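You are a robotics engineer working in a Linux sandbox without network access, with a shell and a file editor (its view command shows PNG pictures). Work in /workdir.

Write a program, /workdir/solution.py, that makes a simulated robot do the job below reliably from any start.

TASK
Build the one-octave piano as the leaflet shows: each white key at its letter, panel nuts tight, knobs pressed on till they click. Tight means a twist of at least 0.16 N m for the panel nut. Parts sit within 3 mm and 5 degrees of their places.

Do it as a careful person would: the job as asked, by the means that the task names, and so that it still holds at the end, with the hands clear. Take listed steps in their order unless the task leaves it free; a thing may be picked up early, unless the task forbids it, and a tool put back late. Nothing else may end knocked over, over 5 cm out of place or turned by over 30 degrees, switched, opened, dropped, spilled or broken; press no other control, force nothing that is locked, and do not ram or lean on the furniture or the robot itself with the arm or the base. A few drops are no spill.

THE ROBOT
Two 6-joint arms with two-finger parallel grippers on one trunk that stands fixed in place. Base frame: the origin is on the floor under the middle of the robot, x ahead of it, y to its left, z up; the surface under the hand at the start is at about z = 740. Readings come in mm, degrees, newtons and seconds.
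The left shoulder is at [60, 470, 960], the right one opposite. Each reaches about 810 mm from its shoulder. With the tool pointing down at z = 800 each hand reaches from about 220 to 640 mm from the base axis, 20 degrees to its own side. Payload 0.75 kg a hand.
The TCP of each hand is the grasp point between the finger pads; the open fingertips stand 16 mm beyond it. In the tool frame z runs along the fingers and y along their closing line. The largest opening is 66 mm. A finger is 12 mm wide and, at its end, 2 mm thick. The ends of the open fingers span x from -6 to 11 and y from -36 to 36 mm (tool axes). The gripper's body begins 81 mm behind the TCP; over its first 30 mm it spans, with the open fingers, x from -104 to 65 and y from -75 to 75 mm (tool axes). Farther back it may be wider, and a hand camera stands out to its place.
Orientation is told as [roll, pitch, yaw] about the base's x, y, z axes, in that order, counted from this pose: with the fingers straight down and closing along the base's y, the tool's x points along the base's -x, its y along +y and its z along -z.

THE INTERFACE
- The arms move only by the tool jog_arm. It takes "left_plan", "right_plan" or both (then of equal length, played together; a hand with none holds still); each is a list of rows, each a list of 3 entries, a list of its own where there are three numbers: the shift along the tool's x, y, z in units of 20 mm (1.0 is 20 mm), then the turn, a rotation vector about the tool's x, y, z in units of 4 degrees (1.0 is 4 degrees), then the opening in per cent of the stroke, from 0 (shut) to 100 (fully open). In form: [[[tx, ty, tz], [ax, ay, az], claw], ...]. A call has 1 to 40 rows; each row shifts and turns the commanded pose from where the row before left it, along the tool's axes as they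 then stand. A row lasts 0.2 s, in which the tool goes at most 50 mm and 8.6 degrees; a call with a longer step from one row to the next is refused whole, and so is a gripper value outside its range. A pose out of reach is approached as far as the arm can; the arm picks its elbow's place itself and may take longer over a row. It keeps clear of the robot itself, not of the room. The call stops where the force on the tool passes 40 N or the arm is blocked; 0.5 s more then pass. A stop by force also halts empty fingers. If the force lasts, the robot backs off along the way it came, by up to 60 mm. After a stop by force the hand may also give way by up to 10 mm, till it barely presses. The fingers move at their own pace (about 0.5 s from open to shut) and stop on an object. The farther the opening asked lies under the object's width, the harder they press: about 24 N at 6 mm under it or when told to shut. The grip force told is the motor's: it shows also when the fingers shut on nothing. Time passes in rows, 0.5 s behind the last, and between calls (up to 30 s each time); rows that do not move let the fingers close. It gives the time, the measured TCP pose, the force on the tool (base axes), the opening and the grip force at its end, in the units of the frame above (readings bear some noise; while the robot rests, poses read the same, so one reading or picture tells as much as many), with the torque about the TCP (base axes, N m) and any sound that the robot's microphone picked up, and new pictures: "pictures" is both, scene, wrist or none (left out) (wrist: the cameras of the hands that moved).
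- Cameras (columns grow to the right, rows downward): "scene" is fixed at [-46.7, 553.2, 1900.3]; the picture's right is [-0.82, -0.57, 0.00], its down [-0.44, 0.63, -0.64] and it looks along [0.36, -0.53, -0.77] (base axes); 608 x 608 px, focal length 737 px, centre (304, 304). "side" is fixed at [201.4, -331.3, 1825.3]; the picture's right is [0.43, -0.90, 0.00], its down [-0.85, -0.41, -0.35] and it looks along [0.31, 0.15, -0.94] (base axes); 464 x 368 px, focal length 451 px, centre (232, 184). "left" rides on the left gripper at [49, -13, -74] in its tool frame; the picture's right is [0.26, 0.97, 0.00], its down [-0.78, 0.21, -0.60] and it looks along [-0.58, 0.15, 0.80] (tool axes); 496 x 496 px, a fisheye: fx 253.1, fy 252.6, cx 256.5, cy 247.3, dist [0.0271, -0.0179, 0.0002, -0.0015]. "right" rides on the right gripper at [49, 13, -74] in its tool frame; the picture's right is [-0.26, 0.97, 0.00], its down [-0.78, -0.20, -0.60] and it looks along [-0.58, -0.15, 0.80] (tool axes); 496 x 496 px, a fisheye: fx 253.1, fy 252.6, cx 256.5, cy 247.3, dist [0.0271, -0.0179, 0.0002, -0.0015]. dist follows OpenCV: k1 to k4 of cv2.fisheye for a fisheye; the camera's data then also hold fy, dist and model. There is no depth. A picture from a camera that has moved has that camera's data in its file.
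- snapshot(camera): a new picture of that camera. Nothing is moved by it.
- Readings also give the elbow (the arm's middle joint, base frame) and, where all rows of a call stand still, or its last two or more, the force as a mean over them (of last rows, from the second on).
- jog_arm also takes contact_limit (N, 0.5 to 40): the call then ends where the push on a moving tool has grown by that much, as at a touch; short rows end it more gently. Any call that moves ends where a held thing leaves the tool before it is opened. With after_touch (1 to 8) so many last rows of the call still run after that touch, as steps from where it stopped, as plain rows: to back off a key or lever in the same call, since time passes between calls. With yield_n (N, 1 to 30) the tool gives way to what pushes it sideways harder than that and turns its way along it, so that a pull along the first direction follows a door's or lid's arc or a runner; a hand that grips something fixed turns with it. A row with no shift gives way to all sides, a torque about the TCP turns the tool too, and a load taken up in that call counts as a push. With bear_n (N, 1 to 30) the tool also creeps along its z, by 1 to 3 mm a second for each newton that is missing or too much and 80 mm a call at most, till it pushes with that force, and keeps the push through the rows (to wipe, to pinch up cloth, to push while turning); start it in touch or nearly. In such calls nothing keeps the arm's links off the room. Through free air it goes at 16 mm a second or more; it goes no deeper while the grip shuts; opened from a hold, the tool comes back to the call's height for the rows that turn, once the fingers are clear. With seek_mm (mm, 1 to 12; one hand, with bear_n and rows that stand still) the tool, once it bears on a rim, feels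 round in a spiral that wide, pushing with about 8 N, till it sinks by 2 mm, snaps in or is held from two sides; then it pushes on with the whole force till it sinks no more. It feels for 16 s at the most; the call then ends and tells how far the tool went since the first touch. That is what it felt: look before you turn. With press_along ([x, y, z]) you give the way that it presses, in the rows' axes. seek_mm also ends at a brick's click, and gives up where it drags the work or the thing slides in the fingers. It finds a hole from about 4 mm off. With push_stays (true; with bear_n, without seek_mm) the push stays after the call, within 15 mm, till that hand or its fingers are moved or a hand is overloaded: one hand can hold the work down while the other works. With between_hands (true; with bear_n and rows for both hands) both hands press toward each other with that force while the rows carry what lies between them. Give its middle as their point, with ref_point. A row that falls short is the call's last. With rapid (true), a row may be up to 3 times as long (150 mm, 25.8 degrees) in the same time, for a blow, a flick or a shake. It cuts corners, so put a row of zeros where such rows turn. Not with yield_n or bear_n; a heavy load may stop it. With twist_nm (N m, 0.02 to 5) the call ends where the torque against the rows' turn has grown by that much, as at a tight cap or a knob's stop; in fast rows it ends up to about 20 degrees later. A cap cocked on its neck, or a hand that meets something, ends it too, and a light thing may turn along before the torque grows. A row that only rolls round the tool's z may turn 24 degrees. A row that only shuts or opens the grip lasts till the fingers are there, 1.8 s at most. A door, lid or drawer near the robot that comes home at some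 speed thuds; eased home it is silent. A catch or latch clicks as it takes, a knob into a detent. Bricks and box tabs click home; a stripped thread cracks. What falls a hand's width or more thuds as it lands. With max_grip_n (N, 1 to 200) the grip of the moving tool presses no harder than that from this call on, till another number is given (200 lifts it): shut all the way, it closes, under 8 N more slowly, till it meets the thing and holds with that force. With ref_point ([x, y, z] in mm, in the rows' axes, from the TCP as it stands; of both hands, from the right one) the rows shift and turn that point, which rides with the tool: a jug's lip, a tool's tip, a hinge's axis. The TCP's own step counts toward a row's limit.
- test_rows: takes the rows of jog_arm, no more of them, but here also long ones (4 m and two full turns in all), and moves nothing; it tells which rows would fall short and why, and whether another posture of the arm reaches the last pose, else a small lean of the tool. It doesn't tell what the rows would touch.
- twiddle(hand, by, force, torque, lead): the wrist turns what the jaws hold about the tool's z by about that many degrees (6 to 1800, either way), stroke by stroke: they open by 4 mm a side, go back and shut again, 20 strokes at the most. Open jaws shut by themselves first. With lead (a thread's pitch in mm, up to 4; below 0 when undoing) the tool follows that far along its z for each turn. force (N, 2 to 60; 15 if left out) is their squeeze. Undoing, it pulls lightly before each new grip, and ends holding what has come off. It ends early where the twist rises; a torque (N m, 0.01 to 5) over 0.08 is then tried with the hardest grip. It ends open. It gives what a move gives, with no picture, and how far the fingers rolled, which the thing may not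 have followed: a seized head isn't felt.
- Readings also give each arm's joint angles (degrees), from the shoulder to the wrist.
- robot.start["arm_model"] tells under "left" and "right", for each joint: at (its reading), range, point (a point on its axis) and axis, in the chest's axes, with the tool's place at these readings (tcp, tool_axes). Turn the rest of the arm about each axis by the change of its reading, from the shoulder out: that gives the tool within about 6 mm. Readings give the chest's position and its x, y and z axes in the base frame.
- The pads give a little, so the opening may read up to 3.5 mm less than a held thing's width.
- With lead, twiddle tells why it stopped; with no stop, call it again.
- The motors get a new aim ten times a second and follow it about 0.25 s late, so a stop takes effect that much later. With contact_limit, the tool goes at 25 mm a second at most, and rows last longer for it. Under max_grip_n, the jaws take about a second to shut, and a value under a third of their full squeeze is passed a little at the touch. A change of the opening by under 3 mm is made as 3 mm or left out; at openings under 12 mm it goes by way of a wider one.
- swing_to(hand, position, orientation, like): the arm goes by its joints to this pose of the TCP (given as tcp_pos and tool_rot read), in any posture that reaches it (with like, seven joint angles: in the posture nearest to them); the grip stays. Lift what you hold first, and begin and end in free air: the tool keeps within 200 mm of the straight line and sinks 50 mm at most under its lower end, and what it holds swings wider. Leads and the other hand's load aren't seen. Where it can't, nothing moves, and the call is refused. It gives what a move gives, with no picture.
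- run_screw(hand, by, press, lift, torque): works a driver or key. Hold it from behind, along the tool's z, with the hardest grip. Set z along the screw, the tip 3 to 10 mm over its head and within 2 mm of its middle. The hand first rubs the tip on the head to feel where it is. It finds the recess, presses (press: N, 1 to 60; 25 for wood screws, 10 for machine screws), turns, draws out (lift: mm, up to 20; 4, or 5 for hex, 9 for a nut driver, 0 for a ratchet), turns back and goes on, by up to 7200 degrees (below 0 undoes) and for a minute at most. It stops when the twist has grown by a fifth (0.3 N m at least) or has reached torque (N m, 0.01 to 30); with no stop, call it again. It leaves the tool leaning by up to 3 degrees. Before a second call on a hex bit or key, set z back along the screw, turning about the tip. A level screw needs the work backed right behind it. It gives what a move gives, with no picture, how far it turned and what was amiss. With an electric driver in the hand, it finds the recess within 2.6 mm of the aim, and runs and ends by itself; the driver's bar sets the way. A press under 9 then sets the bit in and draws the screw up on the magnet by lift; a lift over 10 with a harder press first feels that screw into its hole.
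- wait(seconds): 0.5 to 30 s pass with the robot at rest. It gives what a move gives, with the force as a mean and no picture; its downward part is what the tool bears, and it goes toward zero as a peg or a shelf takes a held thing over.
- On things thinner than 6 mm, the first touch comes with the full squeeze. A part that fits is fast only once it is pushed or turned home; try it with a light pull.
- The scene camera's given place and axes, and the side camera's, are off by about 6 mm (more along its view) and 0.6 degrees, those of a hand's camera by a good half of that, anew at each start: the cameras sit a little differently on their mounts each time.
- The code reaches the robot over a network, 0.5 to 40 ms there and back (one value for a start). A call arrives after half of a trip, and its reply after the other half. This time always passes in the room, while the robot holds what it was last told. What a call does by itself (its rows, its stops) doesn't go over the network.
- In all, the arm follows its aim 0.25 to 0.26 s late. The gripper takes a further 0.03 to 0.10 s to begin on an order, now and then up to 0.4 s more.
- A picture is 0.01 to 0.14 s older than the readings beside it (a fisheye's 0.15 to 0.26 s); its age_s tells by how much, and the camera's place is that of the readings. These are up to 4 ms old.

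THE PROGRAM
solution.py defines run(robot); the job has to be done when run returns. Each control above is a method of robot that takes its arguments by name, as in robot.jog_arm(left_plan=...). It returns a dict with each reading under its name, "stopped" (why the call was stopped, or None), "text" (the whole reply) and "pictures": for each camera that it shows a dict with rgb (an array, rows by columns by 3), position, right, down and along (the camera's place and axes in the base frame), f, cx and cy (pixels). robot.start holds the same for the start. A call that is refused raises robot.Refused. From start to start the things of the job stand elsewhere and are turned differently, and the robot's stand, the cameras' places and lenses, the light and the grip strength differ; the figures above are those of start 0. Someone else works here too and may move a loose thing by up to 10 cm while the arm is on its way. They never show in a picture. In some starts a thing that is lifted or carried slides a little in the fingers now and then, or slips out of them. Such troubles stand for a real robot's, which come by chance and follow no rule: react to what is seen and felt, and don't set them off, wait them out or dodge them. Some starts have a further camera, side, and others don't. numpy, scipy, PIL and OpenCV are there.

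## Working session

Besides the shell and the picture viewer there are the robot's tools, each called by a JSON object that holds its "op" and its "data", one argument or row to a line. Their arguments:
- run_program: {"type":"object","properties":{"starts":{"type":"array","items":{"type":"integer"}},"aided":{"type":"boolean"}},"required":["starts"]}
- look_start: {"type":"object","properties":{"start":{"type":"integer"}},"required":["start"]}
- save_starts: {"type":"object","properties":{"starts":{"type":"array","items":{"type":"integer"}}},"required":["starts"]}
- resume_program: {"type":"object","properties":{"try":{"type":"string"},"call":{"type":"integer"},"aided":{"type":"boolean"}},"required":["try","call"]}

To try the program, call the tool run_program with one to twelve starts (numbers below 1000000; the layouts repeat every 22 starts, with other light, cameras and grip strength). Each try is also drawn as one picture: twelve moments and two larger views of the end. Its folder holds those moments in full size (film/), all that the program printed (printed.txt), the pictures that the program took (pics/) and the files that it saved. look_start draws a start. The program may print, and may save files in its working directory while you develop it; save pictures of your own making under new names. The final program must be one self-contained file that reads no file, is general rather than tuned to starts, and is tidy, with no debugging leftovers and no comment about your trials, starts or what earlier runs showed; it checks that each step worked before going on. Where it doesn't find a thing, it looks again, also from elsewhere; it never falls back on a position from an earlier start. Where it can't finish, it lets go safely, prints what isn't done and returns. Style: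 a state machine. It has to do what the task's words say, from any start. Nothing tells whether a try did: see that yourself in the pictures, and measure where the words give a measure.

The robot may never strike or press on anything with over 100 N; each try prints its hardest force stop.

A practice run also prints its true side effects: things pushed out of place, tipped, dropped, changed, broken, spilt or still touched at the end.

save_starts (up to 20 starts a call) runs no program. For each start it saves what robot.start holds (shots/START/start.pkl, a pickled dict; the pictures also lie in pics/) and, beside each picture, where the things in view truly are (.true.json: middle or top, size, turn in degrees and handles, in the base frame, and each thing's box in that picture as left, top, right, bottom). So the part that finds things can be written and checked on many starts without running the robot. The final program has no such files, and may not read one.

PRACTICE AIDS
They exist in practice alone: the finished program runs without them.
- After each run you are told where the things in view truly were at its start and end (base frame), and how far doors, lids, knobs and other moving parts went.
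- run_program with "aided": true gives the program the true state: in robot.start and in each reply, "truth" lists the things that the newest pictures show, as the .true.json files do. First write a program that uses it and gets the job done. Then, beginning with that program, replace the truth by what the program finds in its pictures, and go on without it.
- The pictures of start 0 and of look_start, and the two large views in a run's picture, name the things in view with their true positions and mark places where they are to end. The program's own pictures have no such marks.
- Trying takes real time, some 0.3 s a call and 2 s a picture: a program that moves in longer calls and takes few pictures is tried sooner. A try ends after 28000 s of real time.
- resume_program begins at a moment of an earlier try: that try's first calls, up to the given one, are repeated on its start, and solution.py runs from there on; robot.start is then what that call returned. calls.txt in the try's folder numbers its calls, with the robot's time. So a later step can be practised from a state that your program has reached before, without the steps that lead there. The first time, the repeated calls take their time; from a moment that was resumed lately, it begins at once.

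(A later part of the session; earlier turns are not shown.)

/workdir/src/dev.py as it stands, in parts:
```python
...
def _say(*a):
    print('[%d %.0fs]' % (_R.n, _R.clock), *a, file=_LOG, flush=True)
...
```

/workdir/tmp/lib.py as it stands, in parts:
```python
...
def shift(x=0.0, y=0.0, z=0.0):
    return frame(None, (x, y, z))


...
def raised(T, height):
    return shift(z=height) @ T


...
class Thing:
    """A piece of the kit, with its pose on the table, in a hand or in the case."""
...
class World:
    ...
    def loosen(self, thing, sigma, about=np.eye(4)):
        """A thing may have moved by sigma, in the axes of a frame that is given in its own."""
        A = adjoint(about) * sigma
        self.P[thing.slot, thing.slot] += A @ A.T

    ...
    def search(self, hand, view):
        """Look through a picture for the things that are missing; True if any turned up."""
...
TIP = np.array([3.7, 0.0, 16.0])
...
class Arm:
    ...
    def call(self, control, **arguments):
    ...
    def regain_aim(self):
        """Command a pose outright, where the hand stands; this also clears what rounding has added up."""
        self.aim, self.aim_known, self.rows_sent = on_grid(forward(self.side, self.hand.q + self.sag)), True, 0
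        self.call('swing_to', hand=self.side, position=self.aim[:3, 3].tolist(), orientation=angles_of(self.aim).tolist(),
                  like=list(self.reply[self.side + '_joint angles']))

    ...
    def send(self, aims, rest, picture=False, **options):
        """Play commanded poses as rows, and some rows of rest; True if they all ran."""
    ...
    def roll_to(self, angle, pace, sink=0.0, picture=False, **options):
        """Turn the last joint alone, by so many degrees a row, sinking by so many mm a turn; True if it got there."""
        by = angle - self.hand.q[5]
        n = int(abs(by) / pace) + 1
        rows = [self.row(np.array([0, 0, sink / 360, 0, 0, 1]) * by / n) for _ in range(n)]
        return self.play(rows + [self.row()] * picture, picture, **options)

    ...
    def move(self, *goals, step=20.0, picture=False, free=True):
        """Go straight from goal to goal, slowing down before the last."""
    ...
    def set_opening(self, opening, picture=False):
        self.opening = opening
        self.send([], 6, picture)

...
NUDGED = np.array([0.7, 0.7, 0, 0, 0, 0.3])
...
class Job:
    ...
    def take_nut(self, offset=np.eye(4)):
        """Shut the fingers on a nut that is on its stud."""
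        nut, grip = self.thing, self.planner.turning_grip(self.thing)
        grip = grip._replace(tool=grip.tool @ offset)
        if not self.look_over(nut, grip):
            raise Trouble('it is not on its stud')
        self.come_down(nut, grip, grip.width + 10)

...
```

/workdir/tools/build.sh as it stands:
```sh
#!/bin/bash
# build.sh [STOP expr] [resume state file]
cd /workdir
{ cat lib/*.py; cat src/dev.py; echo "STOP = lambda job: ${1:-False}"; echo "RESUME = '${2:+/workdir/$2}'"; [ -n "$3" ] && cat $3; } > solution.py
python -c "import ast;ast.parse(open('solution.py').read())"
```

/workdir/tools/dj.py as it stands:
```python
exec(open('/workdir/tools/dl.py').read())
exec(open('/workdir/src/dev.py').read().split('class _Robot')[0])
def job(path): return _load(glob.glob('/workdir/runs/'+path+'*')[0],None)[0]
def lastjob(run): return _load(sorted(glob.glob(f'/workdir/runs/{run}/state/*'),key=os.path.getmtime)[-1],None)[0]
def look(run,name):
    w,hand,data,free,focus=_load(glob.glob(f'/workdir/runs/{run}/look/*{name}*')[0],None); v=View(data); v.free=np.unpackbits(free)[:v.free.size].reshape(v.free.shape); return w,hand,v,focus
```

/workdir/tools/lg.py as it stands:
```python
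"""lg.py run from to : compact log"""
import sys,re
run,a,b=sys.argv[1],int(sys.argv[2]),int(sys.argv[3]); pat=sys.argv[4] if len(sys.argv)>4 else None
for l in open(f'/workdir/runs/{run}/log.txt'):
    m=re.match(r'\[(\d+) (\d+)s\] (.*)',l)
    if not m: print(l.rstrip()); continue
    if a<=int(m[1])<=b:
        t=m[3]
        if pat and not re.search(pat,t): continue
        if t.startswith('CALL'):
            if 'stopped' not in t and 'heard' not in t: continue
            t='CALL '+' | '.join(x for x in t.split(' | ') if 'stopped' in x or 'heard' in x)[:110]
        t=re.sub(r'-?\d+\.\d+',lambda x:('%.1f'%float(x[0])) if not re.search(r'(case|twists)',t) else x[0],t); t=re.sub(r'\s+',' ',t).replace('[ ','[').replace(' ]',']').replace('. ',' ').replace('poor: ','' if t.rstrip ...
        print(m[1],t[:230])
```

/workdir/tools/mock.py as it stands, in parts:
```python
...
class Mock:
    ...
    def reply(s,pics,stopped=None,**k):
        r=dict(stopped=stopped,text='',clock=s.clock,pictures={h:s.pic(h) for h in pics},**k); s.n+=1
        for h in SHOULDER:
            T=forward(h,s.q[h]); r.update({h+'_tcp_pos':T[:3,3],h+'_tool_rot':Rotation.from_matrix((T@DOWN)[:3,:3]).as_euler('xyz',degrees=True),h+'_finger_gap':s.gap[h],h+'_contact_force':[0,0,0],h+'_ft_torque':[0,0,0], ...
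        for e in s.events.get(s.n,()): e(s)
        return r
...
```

View /workdir/tmp/a.png

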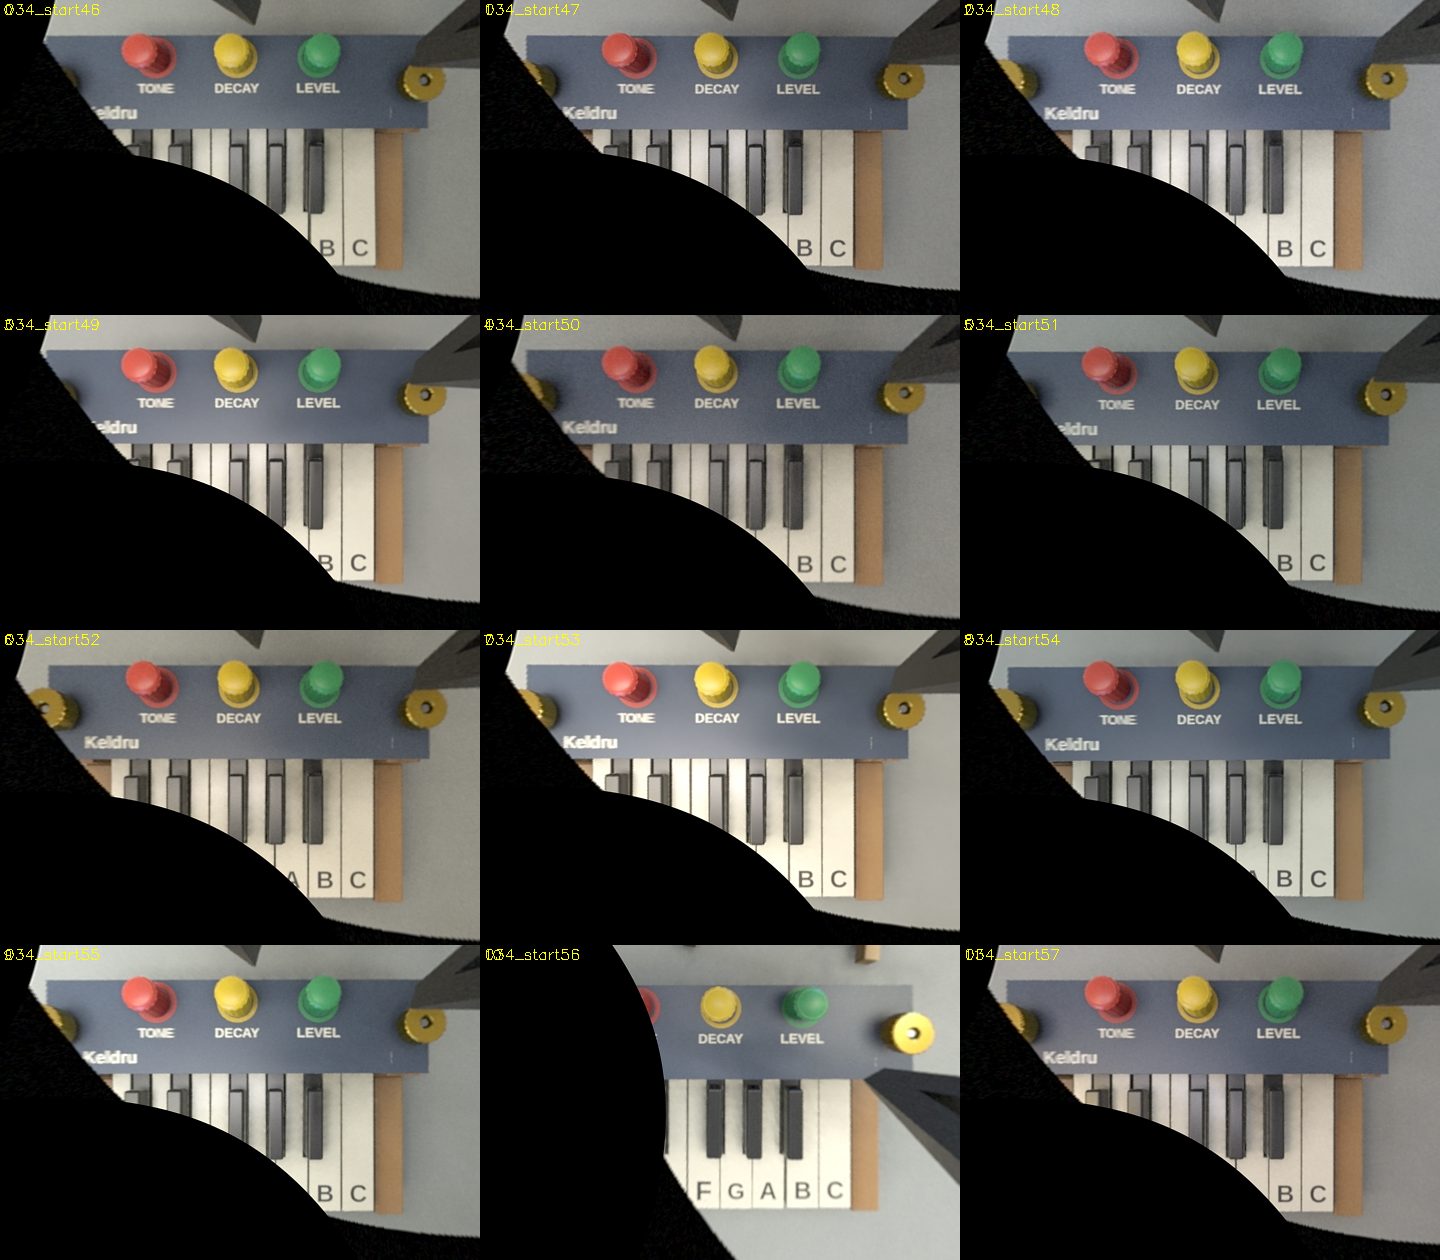

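```bash
cd /workdir; grep -h "twist_nm" runs/034_start57/log.txt | head -3 | cut -c1-400; python - <<'E'
import re,glob,numpy as np
for d in sorted(glob.glob('/workdir/runs/034_start*')):
    T=[]
    for l in open(d+'/log.txt'):
        if 'twist_nm' in l and 'stopped' not in l:
            m=re.search(r'right_ft_torque: (\[.*?\])',l)
            if m: T.append(eval(m[1])[2])
    T=np.array(T); print(d[-7:],len(T),'mean %.3f sd %.3f'%(T.mean(),T.std()),T[:22])
E
```

```text
[606 1220s] CALL jog_arm {'pictures': 'none', 'twist_nm': 0.14} right_ft_torque: [0.1, -0.11, -0.01] | right_finger_gap: 20.7 | right_grip_force: 26.8 | right joints allow a turn about the tool's z of: [40.0, -300.0]
[612 1237s] CALL jog_arm {'pictures': 'none', 'twist_nm': 0.14} right_ft_torque: [-0.06, 0.12, 0.05] | right_finger_gap: 20.7 | right_grip_force: 26.8 | right joints allow a turn about the tool's z of: [40.0, -300.0]
[621 1257s] CALL jog_arm {'pictures': 'none', 'twist_nm': 0.14} right_ft_torque: [-0.02, 0.05, 0.06] | right_finger_gap: 21.4 | right_grip_force: 27.3 | right joints allow a turn about the tool's z of: [40.0, -300.0]
start46 17 mean 0.035 sd 0.025 [0.05 0.02 0.01 0.02 0.02 0.04 0.05 0.04 0.03 0.03 0.   0.03 0.01 0.05
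 0.07 0.02 0.11]
start47 17 mean 0.035 sd 0.021 [ 0.02  0.05  0.05  0.03  0.03  0.02 -0.01  0.04  0.04  0.06  0.04  0.01
  0.05  0.08  0.04  0.04  0.  ]
start48 17 mean 0.035 sd 0.025 [ 0.04  0.06  0.04  0.05  0.05  0.01  0.01  0.05  0.05  0.06  0.01 -0.02
  0.06  0.03 -0.01  0.06  0.04]
start49 16 mean 0.031 sd 0.025 [ 0.07  0.05 -0.01  0.06  0.04  0.04  0.03  0.04 -0.03  0.04  0.01  0.04
  0.02  0.05  0.01  0.04]
start50 17 mean 0.039 sd 0.034 [ 0.07  0.02  0.05  0.05  0.04  0.01  0.02  0.03  0.04  0.04 -0.01  0.08
  0.05  0.    0.07 -0.02  0.12]
start51 16 mean 0.017 sd 0.021 [-0.02  0.06  0.04  0.01  0.01  0.01  0.04  0.03  0.04  0.01  0.01 -0.01
  0.01  0.01  0.03 -0.01]
start52 17 mean 0.035 sd 0.029 [ 0.05  0.02  0.03  0.05  0.05  0.01  0.03  0.03  0.02  0.    0.08  0.02
  0.03  0.03  0.04 -0.01  0.12]
start53 17 mean 0.033 sd 0.028 [ 0.04  0.02  0.05  0.02  0.04  0.05  0.01  0.03  0.01  0.04  0.04 -0.01
  0.07 -0.02  0.02  0.05  0.1 ]
start54 17 mean 0.031 sd 0.026 [ 0.06  0.06  0.03  0.07  0.05  0.    0.01  0.04  0.01  0.04  0.01  0.06
  0.04  0.03 -0.01  0.04 -0.02]
start55 17 mean 0.033 sd 0.030 [ 0.05  0.02  0.03  0.04  0.03  0.02  0.07 -0.01 -0.01  0.02  0.07  0.
  0.03  0.    0.04  0.05  0.11]
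start56 17 mean 0.031 sd 0.029 [ 0.04  0.05  0.06  0.04 -0.01  0.06  0.03  0.01  0.07  0.07 -0.03  0.
  0.01  0.06  0.    0.02  0.04]
start57 16 mean 0.032 sd 0.025 [-0.01  0.05  0.06  0.02  0.02  0.    0.02  0.01  0.06  0.03  0.01  0.06
  0.08  0.02  0.02  0.06]
```

```bash
cd /workdir; cat src/x_tw.py; echo ------; cat src/x_nut.py; ls runs | tr '\n' ' '; grep -l twiddle runs/*/calls.txt
```

```text
def PREPARE(job):
    job.todo = [NUTS[1], KNOBS[1], KNOBS[2]]
def _screw(job):
    arm = job.arm; w = job.world; thing = job.thing; seat = thing.part.seat
    def tell(tag): _say(tag, 'tool in seat', untwist(inv(w.case.pose @ seat) @ arm.pose @ shift(0, 0, 16) @ turn(0, 180))[:3], 'q6 %.0f' % arm.hand.q[5], 'gap', arm.gap, 'nut', untwist(inv(w.case.pose @ seat) @ thing.pose)[:3], 'F', arm.reply['right_contact_force'], arm.reply['right_ft_torque'], 'case', w.case.pose[:2, 3], '%.1f' % yaw_of(w.case.pose))
    tell('start')
    arm.follow([job.over_seat(6)], free=False, picture=True); job.look(thing); tell('pressed')
    arm.roll_to(-130, 20); tell('back')
    for n in range(16):
        ok = arm.roll_to(130, 8, twist_nm=0.2); tell('stroke')
        if not ok: break
        w.attach(thing, w.case); w.loosen(thing, (.3, .3, 1.5, .3, .3, 0)); w.loosen(w.case, (.7, .7, 0, 0, 0, .3))
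        arm.set_opening(32); arm.roll_to(-130, 22, picture=True); job.look(thing); tell('open')
        h = (inv(w.case.pose @ seat) @ thing.pose)[2, 3]
        goal = w.case.pose @ raised(seat, h + 4) @ turn(0, 180) @ shift(z=-16)
        goal = goal @ turn(2, yaw_of(inv(goal) @ arm.pose))
        arm.step_to(goal); tell('centred'); arm.set_opening(0); w.attach(thing, arm.hand)
    arm.send([], 3, picture=True); job.look(thing); tell('rest')
    for k in range(8):
        arm.roll_to(arm.hand.q[5] + 2, 1); tell('more')
    arm.set_opening(34, picture=True); w.attach(thing, w.case); w.loosen(thing, (.3, .3, 1.5, .3, .3, 0)); job.look(thing); tell('end')
    arm.move(raised(arm.pose, 25), step=5, free=False); job.todo.pop(0)
    return State.CHOOSE
def _press(job):
    arm = job.arm; w = job.world; thing = job.thing; seat = thing.part.seat
    def tell(tag): _say(tag, 'tool in seat', untwist(inv(w.case.pose @ seat) @ arm.pose @ shift(0, 0, 16) @ turn(0, 180))[:5], 'gap', arm.gap, 'knob', untwist(inv(w.case.pose @ seat) @ thing.pose)[:3], 'F', arm.reply['right_contact_force'], arm.reply['right_ft_torque'], 'case', w.case.pose[:2, 3], '%.1f' % yaw_of(w.case.pose))
    tell('start'); job.ease_down(9, 4); tell('eased')
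    for n in (5, 10, 15, 20, 25):
        arm.play([arm.row()] * 12, picture=True, bear_n=n); arm.lose_aim(); w.loosen(w.case, (.7, .7, 0, 0, 0, .3)); job.look(thing); tell('bear %d' % n)
    job.let_go(w.case, 9); job.todo.pop(0); arm.send([], 2, picture=True); w.loosen(thing, (.3, .3, 1.5, .3, .3, 0)); job.look(thing); tell('end')
    return None
Job.screw, Job.press = _screw, _press
------
def PREPARE(job):
    job.todo = [NUTS[1], KNOBS[1], KNOBS[2]]
003_start0 004_start0 004_start1 005_start2 005_start4 005_start9 006_start2 006_start4 007_start4 008_start4 009_start1 009_start12 009_start17 009_start2 009_start4 009_start7 010_start0 010_start4 011_start4 012_start0 012_start4 013_start4 014_start4 015_start4 016_start4 017_start2 017_start4 018_start1 018_start17 018_start7 019_start7 020_start7 021_start7 022_start7 023_start7 024_start7 025_start0 025_start1 025_start2 025_start3 025_start4 025_start5 025_start6 025_start7 026_start0 026_start10 026_start12 026_start15 026_start17 026_start18 026_start2 026_start3 026_start4 026_start6 026_start7 026_start9 027_start11 027_start12 027_start13 027_start14 027_start15 027_start16 027_start18 027_start19 027_start20 027_start21 027_start3 027_start8 028_start0 028_start1 028_start2 029_start22 029_start23 029_start24 029_start26 029_start27 029_start28 029_start29 029_start31 029_start32 029_start34 029_start37 029_start39 030_start39 031_start39 032_start25 032_start30 032_start33 032_start35 032_start36 032_start38 032_start40 032_start41 032_start42 032_start43 032_start44 032_start45 033_start0 033_start1 033_start10 033_start11 033_start2 033_start3 033_start4 033_start5 033_start6 033_start7 033_start8 033_start9 034_start46 034_start47 034_start48 034_start49 034_start50 034_start51 034_start52 034_start53 034_start54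 034_start55 034_start56 034_start57 runs/021_start7/calls.txt
runs/022_start7/calls.txt
runs/031_start39/calls.txt
```

```bash
cd /workdir; for r in 021_start7 022_start7 031_start39; do echo == $r; grep -n twiddle runs/$r/calls.txt | head; grep -h -i -A1 "twiddle" runs/$r/log.txt | cut -c1-700 | head -14; done; sed -n '/def PREPARE/,$p' runs/031_start39/solution.py; cat runs/031_start39/log.txt | cut -c1-330 | head -60
```

```text
== 021_start7
82:82 194.3 s twiddle
84:84 196.4 s twiddle
86:86 198.4 s twiddle
88:88 200.4 s twiddle
90:90 202.5 s twiddle
[82 194s] CALL twiddle {'hand': 'right', 'by': 180, 'force': 15, 'torque': 0.2, 'lead': 1.0} right_tcp_pos: [375.3, -426.0, 796.3]
      right_tool_rot: [2.0, 3.8, -62.9]
--
[82 194s] twiddle 180 tool in seat [  82.04 -215.07  -13.17   -3.24    3.34 -152.16] q [  5.27  14.97 127.82   7.11  36.98  62.56] gap 0.0
[82 194s] {'stopped': 'the jaws are shut, and hold nothing', 'clock': 194.3, 'fingers rolled': 0.0, 'strokes': 0}
[84 196s] CALL twiddle {'hand': 'right', 'by': 540, 'force': 15, 'torque': 0.2, 'lead': 1.0} right_tcp_pos: [375.0, -426.1, 796.1]
      right_tool_rot: [2.0, 3.9, -62.9]
--
[84 196s] twiddle 540 tool in seat [  82.1  -215.4   -13.38   -3.38    3.31 -152.16] q [  5.19  14.98 127.86   7.27  36.98  62.36] gap 0.0
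[84 196s] {'stopped': 'the jaws are shut, and hold nothing', 'clock': 196.4, 'fingers rolled': 0.0, 'strokes': 0}
[86 198s] CALL twiddle {'hand': 'right', 'by': 720, 'force': 15, 'torque': 0.2, 'lead': 1.0} right_tcp_pos: [374.7, -426.1, 795.9]
      right_tool_rot: [1.9, 3.9, -62.9]
--
[86 198s] twiddle 720 tool in seat [  82.09 -215.72  -13.59   -3.36    3.18 -152.16] q [  5.22  15.02 127.86   7.2   37.03  62.44] gap 0.0
== 022_start7
82:82 211.2 s twiddle
84:84 279.0 s twiddle
86:86 348.7 s twiddle
88:88 444.3 s twiddle
90:90 460.8 s twiddle
[82 211s] CALL twiddle {'hand': 'right', 'by': 180, 'force': 15, 'torque': 0.2, 'lead': 1.0} right_mean force: [1.31, 0.28, 0.78] | right_ft_torque: [-0.08, 0.14, 0.03] | right_finger_gap: 33.5 | right_grip_force: 0.1 | fingers rolled: 180.0 | strokes: 3
[82 211s] twiddle 180 tool in seat [   1.05    1.74   11.72   -2.18   -0.13 -134.27] q [14.13 48.59 59.53  3.74 73.9  57.14] gap 33.5
[84 279s] CALL twiddle {'hand': 'right', 'by': 540, 'force': 15, 'torque': 0.2, 'lead': 1.0} right_mean force: [-3.39, -0.26, 1.64] | right_ft_torque: [-0.06, 0.04, 0.03] | right_finger_gap: 54.0 | right_grip_force: 0.0 | fingers rolled: 510.0 | strokes: 8
[84 279s] twiddle 540 tool in seat [ -4.63  -3.57   2.37   1.19   3.33 137.58] q [ 14.6   49.49  59.7    4.3   74.04 145.52] gap 54.0
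[86 349s] CALL twiddle {'hand': 'right', 'by': 720, 'force': 15, 'torque': 0.2, 'lead': 1.0} right_mean force: [4.96, 1.4, 0.39] | right_ft_torque: [0.04, 0.08, 0.0] | right_finger_gap: 66.0 | right_grip_force: 0.2 | fingers rolled: 230.0 | strokes: 4
[86 349s] twiddle 720 tool in seat [  1.68  -3.35   2.06   1.63   2.38 133.55] q [ 13.95  48.56  61.55   4.28  72.27 148.86] gap 66.0
[88 444s] CALL twiddle {'hand': 'right', 'by': 720, 'force': 15, 'torque': 0.2, 'lead': 1.0} right_mean force: [1.48, 0.0, 0.64] | right_ft_torque: [-0.01, -0.03, 0.03] | right_finger_gap: 65.8 | right_grip_force: 0.0 | fingers rolled: 614.0 | strokes: 7
[88 444s] twiddle 720 tool in seat [  0.92   2.6    0.76   2.15   2.25 134.84] q [ 13.82  49.82  59.37   4.57  72.92 147.38] gap 65.8
[90 461s] CALL twiddle {'hand': 'right', 'by': 1800, 'force': 15, 'torque': 0.2, 'lead': 1.0} right_mean force: [-2.87, -0.32, 1.47] | right_ft_torque: [0.1, -0.15, 0.0] | right_finger_gap: 0.0 | right_grip_force: 25.9 | fingers rolled: 0.0 | strokes: 0 | stopped: the grip shut on nothing
[90 461s] twiddle 1800 tool in seat [ 11.29   2.07   1.19   1.41   2.46 126.1 ] q [ 12.87  49.59  59.75   4.26  73.13 155.27] gap 0.0
[91 461s] end; real 264 s, cpu 2 s
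== 031_start39
697:697 1507.3 s twiddle
698:698 1515.0 s twiddle
[697 1507s] CALL twiddle {'hand': 'right', 'by': 400, 'torque': 0.25, 'lead': 1} right_mean force: [-2.47, -1.01, -0.14] | right_ft_torque: [0.07, -0.11, -0.02] | right_finger_gap: 33.7 | right_grip_force: 0.0 | fingers rolled: 285.0 | strokes: 4 | stopped: it turns too hard, or the strokes slip, at about 0.23 N m
[697 1507s] clock: 1507.3
--
[698 1515s] CALL twiddle {'hand': 'right', 'by': 60, 'torque': 0.3, 'lead': 1} right_mean force: [1.08, 0.96, -0.08] | right_ft_torque: [-0.06, 0.16, 0.03] | right_finger_gap: 33.7 | right_grip_force: 0.0 | fingers rolled: 60.0 | strokes: 1
[698 1515s] clock: 1515.0
[691 0s] SCREW left nut 
[692 1476s] look 0692_147 r 0.3s jump 0.3 case 0.64/1085 left nut 0.54/75 poor: top panel 0.15/70
[692 1476s]    nut [-0.04  0.04  1.49] miss [-0.7  -0.78 -0.83]
[695 1480s]       centred [ 0.7  -0.68 -0.42]
[696 1482s] Xpre q [  25.18   27.73   99.8     0.98   51.55 -130.43] tip [-0.9 -1.   5.6] F [-4.6, -2.5, 3.8] [0.11, -0.06, 0.01] proj 0.010 20.9 26.9 []
[697 1507s] CALL twiddle {'hand': 'right', 'by': 400, 'torque': 0.25, 'lead': 1} right_mean force: [-2.47, -1.01, -0.14] | right_ft_torque: [0.07, -0.11, -0.02] | right_finger_gap: 33.7 | right_grip_force: 0.0 | fingers rolled: 285.0 | strokes: 4 | stopped: it turns too hard, or the strokes slip, at about 0.23 N m
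[697 1507s] clock: 1507.3
left_tcp_pos: [298.2, 399.6, 952.6]
left_tool_rot: [-0.2, 0.1, 3.9]
left_contact_force: [0.8, -0.3, -0.5]
left_mean force: [-0.09, 0.05, -0.17]
left_ft_torque: [0.0, 0.02, -0.01]
left_finger_gap: 20.0
left_grip_force: 0.0
left_joint angles: [16.2, -16.8, 0.0, 128.8, 0.3, 68.1, 20.0]
left_elbow: [30.9, 477.9, 1263.9]
right_tcp_pos: [447.6, -282.8, 814.2]
right_tool_rot: [0.7, -0.1, 37.7]
right_contact_force: [-1.5, -1.2, -0.1]
right_mean force: [-2.47, -1.01, -0.14]
right_ft_torque: [0.07, -0.11, -0.02]
right_finger_gap: 33.7
right_grip_force: 0.0
right_joint angles: [25.4, 27.9, 0.0, 99.8, 0.9, 52.4, -12.8]
right_elbow: [234.2, -387.0, 1197.0]
chest position: [-0.1, -0.0, 959.9]
chest axes: [[1.0, 0.0, 0.0], [0.0, 1.0, 0.0], [0.0, 0.0, 1.0]]
fingers rolled: 285.0
strokes: 4
stopped: it turns too hard, or the strokes slip, at about 0.23 N m
[697 1507s] Xpost q [ 25.45  27.91  99.73   0.89  52.41 -12.79] tip [-0.4  2.8  4.6] F [-1.5, -1.2, -0.1] [0.07, -0.11, -0.02] proj -0.018 33.7 0.0 []
[698 1515s] CALL twiddle {'hand': 'right', 'by': 60, 'torque': 0.3, 'lead': 1} right_mean force: [1.08, 0.96, -0.08] | right_ft_torque: [-0.06, 0.16, 0.03] | right_finger_gap: 33.7 | right_grip_force: 0.0 | fingers rolled: 60.0 | strokes: 1
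[698 1515s] clock: 1515.0
left_tcp_pos: [298.2, 399.6, 952.6]
left_tool_rot: [-0.2, 0.1, 3.9]
left_contact_force: [0.9, 0.1, -0.6]
left_mean force: [-0.04, -0.1, -0.11]
left_ft_torque: [-0.02, -0.04, -0.03]
left_finger_gap: 20.0
left_grip_force: 0.0
left_joint angles: [16.2, -16.8, 0.0, 128.8, 0.3, 68.1, 20.0]
left_elbow: [30.9, 477.9, 1263.9]
right_tcp_pos: [445.9, -280.6, 813.5]
right_tool_rot: [0.5, 0.6, -22.0]
right_contact_force: [2.5, 0.3, 0.5]
right_mean force: [1.08, 0.96, -0.08]
right_ft_torque: [-0.06, 0.16, 0.03]
right_finger_gap: 33.7
right_grip_force: 0.0
right_joint angles: [25.8, 27.9, 0.0, 99.9, 1.0, 52.2, 47.1]
right_elbow: [234.0, -386.1, 1197.0]
chest position: [-0.1, -0.0, 959.9]
chest axes: [[1.0, 0.0, 0.0], [0.0, 1.0, 0.0], [0.0, 0.0, 1.0]]
fingers rolled: 60.0
strokes: 1
[698 1515s] Xpost q [25.78 27.9  99.92  0.99 52.21 47.18] tip [1.9 4.5 3.8] F [2.5, 0.3, 0.5] [-0.06, 0.16, 0.03] proj 0.028 33.7 0.0 []
[698 1515s] Traceback (most recent call last):
  File "solution.py", line 2138, in run
    job.step()
    ~~~~~~~~^^
```

```bash
cd /workdir; for d in runs/032_start*; do echo $d $(grep -o "right_grip_force: [2-3][0-9.]*" $d/log.txt | tail -1); grep -h "twists" $d/log.txt | cut -c1-170 | head -8; done
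```

```text
runs/032_start25 right_grip_force: 26.5
[736 1492s]    twists [0.   0.   0.19 0.27 0.2  0.19 0.21 0.15 0.11 0.15] 20.9 26.9
[840 1714s]    twists [0.   0.   0.19 0.24 0.29 0.24] 21.3 27.1
runs/032_start30 right_grip_force: 33.2
[695 1400s]    twists [0.   0.   0.18 0.27 0.29] 20.8 32.6
[798 1624s]    twists [0.   0.   0.14 0.12 0.13 0.17 0.19 0.25 0.24] 20.8 33.5
runs/032_start33
runs/032_start35 right_grip_force: 21.9
[717 1444s]    twists [0.   0.   0.06 0.11 0.19 0.16 0.23 0.28 0.23 0.2 ] 21.3 22.1
[817 1670s]    twists [0.   0.   0.17 0.16 0.13 0.09 0.06 0.07 0.06 0.08] 21.0 21.9
[846 1720s]    twists [0.   0.   0.21 0.21 0.16 0.11 0.13 0.13 0.1  0.04] 21.1 21.8
runs/032_start36 right_grip_force: 29.8
[710 1438s]    twists [0.   0.   0.06 0.11 0.16 0.19 0.25 0.28] 21.0 29.8
[804 1655s]    twists [0.   0.   0.19 0.26 0.29] 21.0 30.5
runs/032_start38 right_grip_force: 30.7
[692 1333s]    twists [0.   0.   0.09 0.13 0.13 0.21 0.14 0.22 0.23 0.28] 20.6 31.6
[804 1562s]    twists [0.   0.   0.11 0.16 0.21 0.23 0.27 0.26] 21.0 30.9
runs/032_start40 right_grip_force: 22.6
[822 1813s]    twists [0.   0.   0.19 0.24 0.28 0.3 ] 21.1 21.9
[912 2032s]    twists [0.   0.   0.16 0.2  0.14 0.18 0.17 0.11 0.12 0.08] 21.1 22.2
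[935 2066s]    twists [0.   0.   0.25 0.26] 21.1 22.3
runs/032_start41 right_grip_force: 24.6
runs/032_start42 right_grip_force: 28.1
[711 1431s]    twists [0.   0.   0.15 0.17 0.25 0.2  0.21 0.19 0.19 0.19] 21.2 28.5
[830 1679s]    twists [0.   0.   0.18 0.12 0.05 0.05 0.1  0.17 0.2  0.22] 20.9 28.1
runs/032_start43 right_grip_force: 26.1
[725 1476s]    twists [0.   0.   0.13 0.14 0.2  0.26 0.3 ] 21.0 25.9
[826 1702s]    twists [0.   0.   0.19 0.24 0.22 0.29 0.29] 21.0 25.4
runs/032_start44 right_grip_force: 21.4
[748 1456s]    twists [0.   0.   0.08 0.1  0.08 0.11 0.09 0.17 0.15 0.2 ] 21.1 21.0
[777 1497s]    twists [0.   0.   0.17 0.08 0.05 0.09 0.05 0.13 0.13 0.19] 21.1 20.9
[814 1549s]    twists [0.   0.   0.14 0.16 0.09 0.07 0.05 0.06 0.12 0.2 ] 21.1 20.7
[843 1589s]    twists [0.   0.   0.12 0.17 0.02 0.11 0.1  0.05 0.1  0.18] 21.1 21.0
[872 1630s]    twists [0.   0.   0.18 0.16 0.09 0.06 0.07 0.06 0.13 0.15] 21.1 21.2
[901 1671s]    twists [0.   0.   0.24 0.13 0.11 0.16 0.08 0.09 0.11 0.14] 21.1 21.0
runs/032_start45 right_grip_force: 25.9
[665 1376s]    twists [0.   0.   0.19 0.23 0.32 0.25] 21.1 26.1
```

```bash
cd /workdir; python tools/lg.py 034_start56 930 1016 '^(FIT|PRESS|CHECK|PICK)|sockets|h (9|7|6)\.|in hand|push|CALL' | cut -c1-170 | head -90
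```

```text
930  push 6 [1.6, 1.1, 10.6] [0.4 0.2 3.5]
931  push 9 [1.8, 0.7, 12.2] [0.4 0.3 3.4]
932 CALL heard: snap
932  push 12 [1.5, -0.4, 14.3] [0.5 0.0 2.1]
935 CHECK yellow knob 
937 PICK green knob left tip [-3.2 1.9 4.] lean -0 head 150 span 19 open 31 [340 0.]
946  in hand [0.1 0.0 -0.2 0 -0.2 -0.] to seat [173.2 38.5 -24.9 0.3 -0.3 -106.8]
952 PICK green knob right tip [3.2 -1.9 4.] lean -0 head -30 span 19 open 31 
960 FIT green knob 
963  in hand [0.0 -0 -0.8 -0 -0.0 -0.] to seat [-2.4 -1.4 30.0 -2.1 -3.2 -120.2]
965  in hand [0.0 -0 -0.8 -0 -0.0 -0.] to seat [-1.4 -0.4 19.5 -1.4 -1.1 -119.9]
967  h 9.0 [-0.1 0.2 0.9] [-4 -1.7 3.1] 17.1
968  h 7.5 [-0.1 0.1 2.3] [-7 -5.5 4.6] 17.1
969  h 6.0 [0.1 0.0 3.7] [-1 -1.2 11.8] 17.1
969  in hand [0.0 -0 -0.8 -0 -0.0 -0.] to seat [-0.0 0.1 9.7 0.0 0.0 -120.0]
969  sockets [-0.0 0.1 9.7]
970  in hand [0.0 -0 -0.8 -0 -0.0 -0.] to seat [0.8 0.5 25.7 -2.7 -2.4 -120.0]
972  in hand [0.0 -0 -0.8 -0 -0.0 -0.] to seat [0.9 -0.1 18.0 -1.0 -1.2 -120.1]
974  h 9.0 [0.4 -0.9 1.3] [-3.2 -1.7 4.5] 17.1
975  h 7.5 [0.4 -0.9 2.8] [0.4 -1.6 8.1] 17.1
976  h 6.0 [0.5 -0.9 4.2] [-3.2 -3.2 9.4] 17.1
976  in hand [0.0 -0 -0.8 -0 -0.0 -0.] to seat [0.3 -0.7 10.4 0.3 -0.5 -120.0]
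976  sockets [0.3 -0.7 10.4]
977  in hand [0.0 -0 -0.8 -0 -0.0 -0.] to seat [0.4 0.6 25.8 -2.4 -2.2 -120.1]
979  in hand [0.0 -0 -0.8 -0 -0.0 -0.] to seat [0.1 -0.2 19.0 -0.9 -1.4 -120.0]
981  h 9.0 [-0.1 0.2 1.2] [-2.7 -3 2.4] 17.1
982  h 7.5 [0.4 -0.1 2.1] [-1.1 0.1 6.4] 17.1
983  h 6.0 [0.5 -0.2 3.5] [-2 -1.4 9.9] 17.1
983  in hand [0.0 -0 -0.8 -0 -0.0 -0.] to seat [-0.1 0.1 9.7 0.2 -0.2 -119.7]
983  sockets [-0.1 0.1 9.7]
984  in hand [0.0 -0 -0.8 -0 -0.0 -0.] to seat [0.2 0.9 26.9 -2.7 -2.4 -119.9]
986  in hand [0.1 -0 -0.8 -0 -0.0 -0.] to seat [0.9 0.2 18.6 -0.9 -1.1 -120.3]
988  h 9.0 [-0.1 0.1 0.8] [-3.4 -2.5 1.8] 17.1
989  h 7.5 [-0.1 0.0 2.2] [-0.6 -1.3 7.3] 17.1
990  h 6.0 [-0.1 0 3.6] [-0.4 0 11.7] 17.1
990  in hand [0.1 -0 -0.8 -0 -0.0 -0.] to seat [0.5 0.4 9.5 0.1 0.0 -119.7]
990  sockets [0.5 0.4 9.5]
991  in hand [0.1 -0 -0.8 -0 -0.0 -0.] to seat [1.0 1.2 26.2 -2.7 -2.4 -119.7]
993  in hand [0.1 -0 -0.8 -0 -0.0 -0.] to seat [-1.1 -0.2 18.5 -1.0 -1.1 -119.8]
995  h 9.0 [-0.2 0.4 1.5] [-5.5 -5.3 2.8] 17.1
996  h 7.5 [-0.2 0.3 2.9] [-5.4 -3.7 6.3] 17.1
997  h 6.0 [-0.1 0.3 4.3] [-5.5 -5.1 8.6] 17.1
997  in hand [0.1 -0 -0.8 -0 -0.0 -0.] to seat [-0.1 -0.2 10.1 0.0 -0.1 -119.7]
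997  sockets [-0.1 -0.2 10.1]
998  in hand [0.1 -0 -0.8 -0 -0.0 -0.] to seat [-0.4 1.5 26.7 -2.6 -2.4 -119.8]
1000  in hand [0.1 -0 -0.8 -0 -0.0 -0.] to seat [-0.3 -0.7 17.5 -1.1 -1.4 -120.1]
1002  h 9.0 [0.4 0.4 -0.3] [0.3 0 2.1] 17.1
1003  h 7.5 [0.6 0.3 0.1] [-0.2 -0.3 1.8] 17.1
1004  h 6.0 [0.2 0.2 1.2] [-0.6 1.5 1.8] 17.1
1004  in hand [0.1 -0 -0.8 -0 -0.0 -0.] to seat [-0.0 1.0 7.0 0.0 0.0 -119.9]
1004  sockets [-0.0 1.0 7.0]
1004 PRESS green knob 
1005  push 6 [1.0, 0.3, 6.9] [-0.1 0.0 1.1]
1006  push 9 [-2.6, -3.2, 9.7] [-0.1 0.0 0.9]
1007  push 12 [-2.0, -1.6, 13.2] [-0.2 0.1 0.7]
1008 CALL heard: snap
1008  push 15 [-1.7, -1.8, 15.8] [0.3 0.1 -0.1]
1011 CHECK green knob 
```

```bash
cd /workdir; python - <<'E'
import re,glob,numpy as np
np.set_printoptions(suppress=True,precision=1,linewidth=200)
for d in sorted(glob.glob('/workdir/runs/034_start*')):
    cur=None; out={}
    for l in open(d+'/log.txt'):
        m=re.search(r'\] (FIT|CHECK|PRESS|SCREW) (\w+) (knob|nut)',l)
        if m: cur=m[2] if m[1]=='FIT' else None
        if cur and 'to seat' in l: yaw=float(re.findall(r'-?\d+\.\d*',l.split('to seat')[1])[5])
        if cur and 'sockets' in l:
            v=np.array(re.findall(r'-?\d+\.\d*',l.split('sockets')[1]),float); out.setdefault(cur,[]).append(v)
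    print(d[-2:],' | '.join(k[0]+' '+' '.join('(%.1f %.1f %.0f)'%tuple(x) for x in v) for k,v in out.items() if k not in('left','right')))
E
```

```text
46 r (-0.1 0.2 11) (-0.1 -0.5 11) (-0.2 0.5 12) (0.3 0.6 12) (-0.0 -0.8 8) | y (-0.8 0.6 10) (0.1 0.1 7) | g (0.1 0.3 6)
47 r (-0.2 -0.1 5) | y (-0.0 0.1 7) | g (-0.2 0.6 6)
48 r (-0.5 -0.2 10) (0.1 -0.6 6) | y (0.2 -0.1 4) | g (0.0 0.4 7)
49 r (-0.1 0.3 5) | y (-0.3 0.6 6) | g (0.1 0.1 6)
50 r (0.1 -0.1 6) | y (0.0 0.1 6) | g (0.0 0.8 7)
51 r (0.1 -0.1 4) | y (0.1 0.6 7) | g (0.5 0.2 6)
52 r (-0.5 0.8 11) (-1.1 0.1 11) (-0.5 0.1 11) (0.1 -0.1 5) | y (0.4 0.3 6) | g (-0.5 0.6 10) (-1.5 1.0 11) (-0.0 0.2 6)
53 r (0.0 -0.4 4) | y (-0.2 0.3 5) | g (0.1 0.0 6)
54 r (-0.1 -0.5 8) | y (-0.1 0.1 7) | g (0.2 0.5 6)
55 r (-0.2 -0.3 4) | y (0.2 0.4 7) | g (-0.4 0.9 6)
56 r (-0.1 0.1 5) | y (0.6 -1.5 12) (0.6 -0.4 12) (-0.1 -0.5 11) (0.2 0.5 6) | g (-0.0 0.1 10) (0.3 -0.7 10) (-0.1 0.1 10) (0.5 0.4 10) (-0.1 -0.2 10) (-0.0 1.0 7)
57 r (0.1 0.1 3) | y (0.3 0.1 7) | g (0.3 0.1 6)
```

```bash
cd /workdir; ls runs/032_start44/state | grep -i -A1 -B1 tight | head -5; cat > src/x_tw2.py <<'E'
Thing.tumbled = False
def PREPARE(job):
    arm = job.arm
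    def steps(n, d=2.5):
        out = []
        for _ in range(n):
            arm.roll_to(arm.hand.q[5] + d, 1); a = arm.torque; arm.send([], 2); out.append((a + arm.torque) / 2)
        return np.array(out)
    arm.move(raised(arm.pose, 14), step=7, free=False)
    arm.roll_to(arm.hand.q[5] - 60, 8); a = steps(14); _say('free +', a.mean().round(3), a)
    a = steps(10, -2.5); _say('free -', a.mean().round(3), a)
    for off in (shift(-TIP[0], 0, 1.2), shift(0, 0, 0), shift(-TIP[0], 0, 3.5), shift(-TIP[0], 0, -3)):
        try:
            job.take_nut(off)
            _say('OFF', off[:3, 3], arm.gap, arm.reply['right_grip_force'], steps(30))
            for pace in (2, 8, 20):
                res = []
                for nm in (0.16, 0.19, 0.22, 0.25):
                    arm.set_opening(33); arm.roll_to(-110, 20); arm.set_opening(0); q = arm.hand.q[5]
                    ok = arm.roll_to(-30, pace, twist_nm=nm); res.append((nm, 'ran' if ok else 'STOP', round(arm.hand.q[5] - q), round(arm.torque, 2)))
                    if not ok: arm.regain_aim()
                    if ok: break
                _say('PACE', pace, res)
        except Trouble as t: _say('TROUBLE', t)
        arm.set_opening(33); job.world.loosen(job.world.case, 3 * NUDGED); arm.move(raised(arm.pose, 20), step=7, free=False)
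    job.take_nut(shift(-TIP[0], 0, 1.2))
    for _ in range(3): arm.call('twiddle', hand='right', by=90, torque=0.3, force=60)
    job.state = None
E
S=$(ls runs/032_start44/state | grep TIGHTEN | head -1); echo $S; tools/build.sh True runs/032_start44/state/$S src/x_tw2.py
```

```text
0722_SCREW.pkl
0730_TIGHTEN.pkl
0749_CHECK.pkl
0757_SCREW.pkl
0760_TIGHTEN.pkl
0730_TIGHTEN.pkl
```

{"op": "resume_program", "data": {
  "try": "032_start44",
  "call": 730
}}

```text
start 44: the program ran to its end; ended at 2090 s after 468 calls; force stops 0; side effects: oct nut0 is still touched; picture: runs/035_start44/film.png
truly, at the start (base frame, mm): piano case middle [590.0, -127.0, 773.0], turned -92.0 degrees; contact board middle [455.0, -93.0, 745.0], turned -88.0 degrees; white piano key middle [570.0, -360.0, 752.0], turned -91.0 degrees; white piano key middle [406.0, 41.0, 752.0], turned -84.0 degrees; white piano key middle [626.0, 177.0, 752.0], turned -120.0 degrees; white piano key middle [608.0, -298.0, 752.0], turned -82.0 degrees; white piano key middle [425.0, -395.0, 752.0], turned -93.0 degrees; white piano key middle [630.0, 254.0, 752.0], turned -90.0 degrees; white piano key middle [405.0, -296.0, 752.0], turned 77.0 degrees; wide piano key middle [585.0, 40.0, 752.0], turned -98.0 degrees; black piano key middle [621.0, 91.0, 752.0], turned -88.0 degrees; black piano key middle [476.0, 97.0, 752.0], turned -98.0 degrees; black piano key middle [707.0, -425.0, 752.0], turned -55.0 degrees; black piano key middle [503.0, 217.0, 752.0], turned -72.0 degrees; black piano key middle [686.0, -522.0, 752.0], turned -10.0 degrees; top panel middle [366.0, -126.0, 758.0], turned -95.0 degrees
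truly, at the end (base frame, mm): piano case middle [464.0, -243.0, 773.0], turned -98.0 degrees; contact board middle [433.0, -238.0, 755.0], turned -98.0 degrees; white piano key middle [465.0, -160.0, 772.0], turned -99.0 degrees; white piano key middle [462.0, -183.0, 772.0], turned -98.0 degrees; white piano key middle [458.0, -206.0, 772.0], turned -98.0 degrees; white piano key middle [456.0, -230.0, 772.0], turned -98.0 degrees; white piano key middle [452.0, -253.0, 772.0], turned -98.0 degrees; white piano key middle [449.0, -276.0, 772.0], turned -98.0 degrees; white piano key middle [445.0, -300.0, 772.0], turned -98.0 degrees; wide piano key middle [442.0, -323.0, 772.0], turned -98.0 degrees; black piano key middle [466.0, -294.0, 772.0], turned -98.0 degrees; black piano key middle [474.0, -241.0, 772.0], turned -98.0 degrees; black piano key middle [484.0, -172.0, 772.0], turned -99.0 degrees; black piano key middle [480.0, -200.0, 772.0], turned -99.0 degrees; black piano key middle [471.0, -268.0, 772.0], turned -98.0 degrees; top panel middle [517.0, -251.0, 790.0], turned -99.0 degrees
```

```bash
cd /workdir; grep -E -A1 "free|OFF|PACE|TROUBLE|twiddle" runs/035_start44/log.txt | grep -v -E "^--|jog_arm|look" | cut -c1-330
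```

```text
[760 1459s] free + -0.001 [ 0.01  0.02 -0.02  0.01 -0.02 -0.   -0.01 -0.02  0.01  0.02 -0.02  0.01 -0.01  0.01]
[780 1479s] free - -0.007 [ 0.01 -0.04 -0.02 -0.   -0.02 -0.01  0.02 -0.01 -0.02  0.02]
[852 1562s] OFF [-3.7  0.   1.2] 21.4 20.8 [0.08 0.1  0.03 0.07 0.13 0.15 0.16 0.18 0.19 0.21 0.2  0.2  0.13 0.18 0.15 0.09 0.11 0.07 0.06 0.09 0.13 0.17 0.17 0.18 0.21 0.17 0.16 0.12 0.13 0.11]
[871 1606s] PACE 2 [(0.16, 'STOP', 2, np.float64(-0.06)), (0.19, 'STOP', 4, np.float64(-0.05)), (0.22, 'STOP', 37, np.float64(-0.05)), (0.25, 'ran', 79, np.float64(0.12))]
[891 1634s] PACE 8 [(0.16, 'STOP', 8, np.float64(-0.21)), (0.19, 'STOP', 13, np.float64(-0.07)), (0.22, 'STOP', 16, np.float64(-0.1)), (0.25, 'STOP', 47, np.float64(0.02))]
[895 1640s] PACE 20 [(0.16, 'ran', 80, np.float64(-0.03))]
[967 1723s] OFF [0. 0. 0.] 21.1 21.0 [ 0.08  0.11  0.21  0.21  0.24  0.2   0.17  0.12  0.08  0.07  0.13  0.18  0.16  0.04  0.14  0.09  0.05  0.08  0.13  0.11  0.18  0.27  0.22  0.07 -0.02  0.02  0.04  0.08  0.09  0.05]
[971 1736s] PACE 2 [(0.16, 'ran', 79, np.float64(0.05))]
[975 1744s] PACE 8 [(0.16, 'ran', 79, np.float64(0.07))]
[979 1750s] PACE 20 [(0.16, 'ran', 79, np.float64(0.02))]
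[1049 1829s] OFF [-3.7  0.   3.5] 21.1 20.5 [0.07 0.13 0.11 0.15 0.17 0.17 0.21 0.14 0.16 0.17 0.15 0.21 0.21 0.22 0.22 0.19 0.16 0.19 0.14 0.16 0.16 0.12 0.1  0.09 0.05 0.07 0.11 0.17 0.18 0.21]
[1068 1879s] PACE 2 [(0.16, 'STOP', 15, np.float64(-0.11)), (0.19, 'STOP', 20, np.float64(-0.04)), (0.22, 'STOP', 51, np.float64(-0.02)), (0.25, 'ran', 78, np.float64(0.25))]
[1082 1902s] PACE 8 [(0.16, 'STOP', 20, np.float64(-0.11)), (0.19, 'STOP', 21, np.float64(-0.1)), (0.22, 'ran', 79, np.float64(0.05))]
[1091 1916s] PACE 20 [(0.16, 'STOP', 46, np.float64(0.12)), (0.19, 'ran', 79, np.float64(0.03))]
[1159 1992s] OFF [-3.7  0.  -3. ] 21.3 21.2 [0.08 0.07 0.07 0.15 0.18 0.23 0.21 0.22 0.19 0.18 0.15 0.15 0.11 0.07 0.09 0.14 0.21 0.26 0.23 0.19 0.16 0.17 0.11 0.09 0.06 0.04 0.12 0.15 0.18 0.27]
[1179 2038s] PACE 2 [(0.16, 'STOP', 18, np.float64(-0.02)), (0.19, 'STOP', 20, np.float64(-0.05)), (0.22, 'STOP', 21, np.float64(0.02)), (0.25, 'STOP', 73, np.float64(-0.01))]
[1183 2046s] PACE 8 [(0.16, 'ran', 79, np.float64(-0.01))]
[1187 2052s] PACE 20 [(0.16, 'ran', 79, np.float64(-0.01))]
[1196 2086s] CALL twiddle {'hand': 'right', 'by': 90, 'torque': 0.3, 'force': 60} right_mean force: [2.11, 1.57, 0.37] | right_ft_torque: [0.02, 0.03, 0.03] | right_finger_gap: 0.0 | right_grip_force: 16.9 | fingers rolled: 38.0 | strokes: 1 | stopped: the grip shut on nothing
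[1197 2088s] CALL twiddle {'hand': 'right', 'by': 90, 'torque': 0.3, 'force': 60} right_mean force: [1.32, 0.86, -0.04] | right_ft_torque: [-0.01, 0.04, 0.03] | right_finger_gap: 0.0 | right_grip_force: 16.2 | fingers rolled: 0.0 | strokes: 0 | stopped: the jaws are shut, and hold nothing
[1198 2090s] CALL twiddle {'hand': 'right', 'by': 90, 'torque': 0.3, 'force': 60} right_mean force: [1.19, 0.94, 0.02] | right_ft_torque: [0.05, 0.03, 0.0] | right_finger_gap: 0.0 | right_grip_force: 16.8 | fingers rolled: 0.0 | strokes: 0 | stopped: the jaws are shut, and hold nothing
[1198 2090s] end; real 0 s, cpu 5 s
```

```bash
cd /workdir; cat tools/sl.py | head -30; for f in $(grep -l "left the tool" runs/*/log.txt); do echo $f $(grep -B12 "TROUBLE.*left the tool" $f | grep -E "\] (FIT|SET_DOWN)" | cut -c1-60); done
```

```text
exec(open('/workdir/tools/dj.py').read())
import re
for d in sorted(glob.glob('/workdir/runs/0[23]*_start*')):
    if not os.path.exists(d+'/moves.pkl'): continue
    M={m[0]:m for m in pickle.load(open(d+'/moves.pkl','rb'))}; st=''
    for l in open(d+'/log.txt'):
        m=re.match(r'\[(\d+) (\d+)s\] (.*)',l)
        if not m: continue
        if re.match(r'[A-Z_]{3,} ',m[3]) and not m[3].startswith('CALL'): st=m[3][:22]
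        if m[3].startswith('CALL') and 'left the tool' in m[3]:
            n=int(m[1]); mv=M.get(n); row=re.search(r'row (\d+)',m[3])[1]
            if mv:
                a,b=forward(mv[2],mv[3])[:3,3],forward(mv[2],mv[5])[:3,3]; e=forward(mv[2],mv[4][-1])[:3,3]
                print(d[-12:],n,st,'row',row,'of',len(mv[4]),'from z %.0f'%(a[2]-756),'stop z %.0f'%(b[2]-756),'gone %.0f of %.0f'%(norm((b-a)[:2]),norm((e-a)[:2])))
runs/023_start7/log.txt
runs/025_start0/log.txt
runs/025_start3/log.txt [187 379s] SET_DOWN key F [202 414s] FIT key F
runs/026_start3/log.txt [134 309s] FIT key D
runs/027_start3/log.txt [382 789s] SET_DOWN black key 1 [396 813s] FIT black key 1
runs/029_start22/log.txt [112 270s] FIT key D [124 290s] FIT key D [273 552s] SET_DOWN key A
runs/029_start27/log.txt
runs/029_start29/log.txt [626 1239s] FIT right nut
runs/029_start39/log.txt
runs/032_start35/log.txt
runs/032_start41/log.txt [253 519s] SET_DOWN key A [272 571s] FIT key A
runs/032_start42/log.txt [188 424s] FIT key F
runs/032_start45/log.txt [224 482s] SET_DOWN key A [571 1158s] FIT left nut
runs/035_start44/log.txt
```

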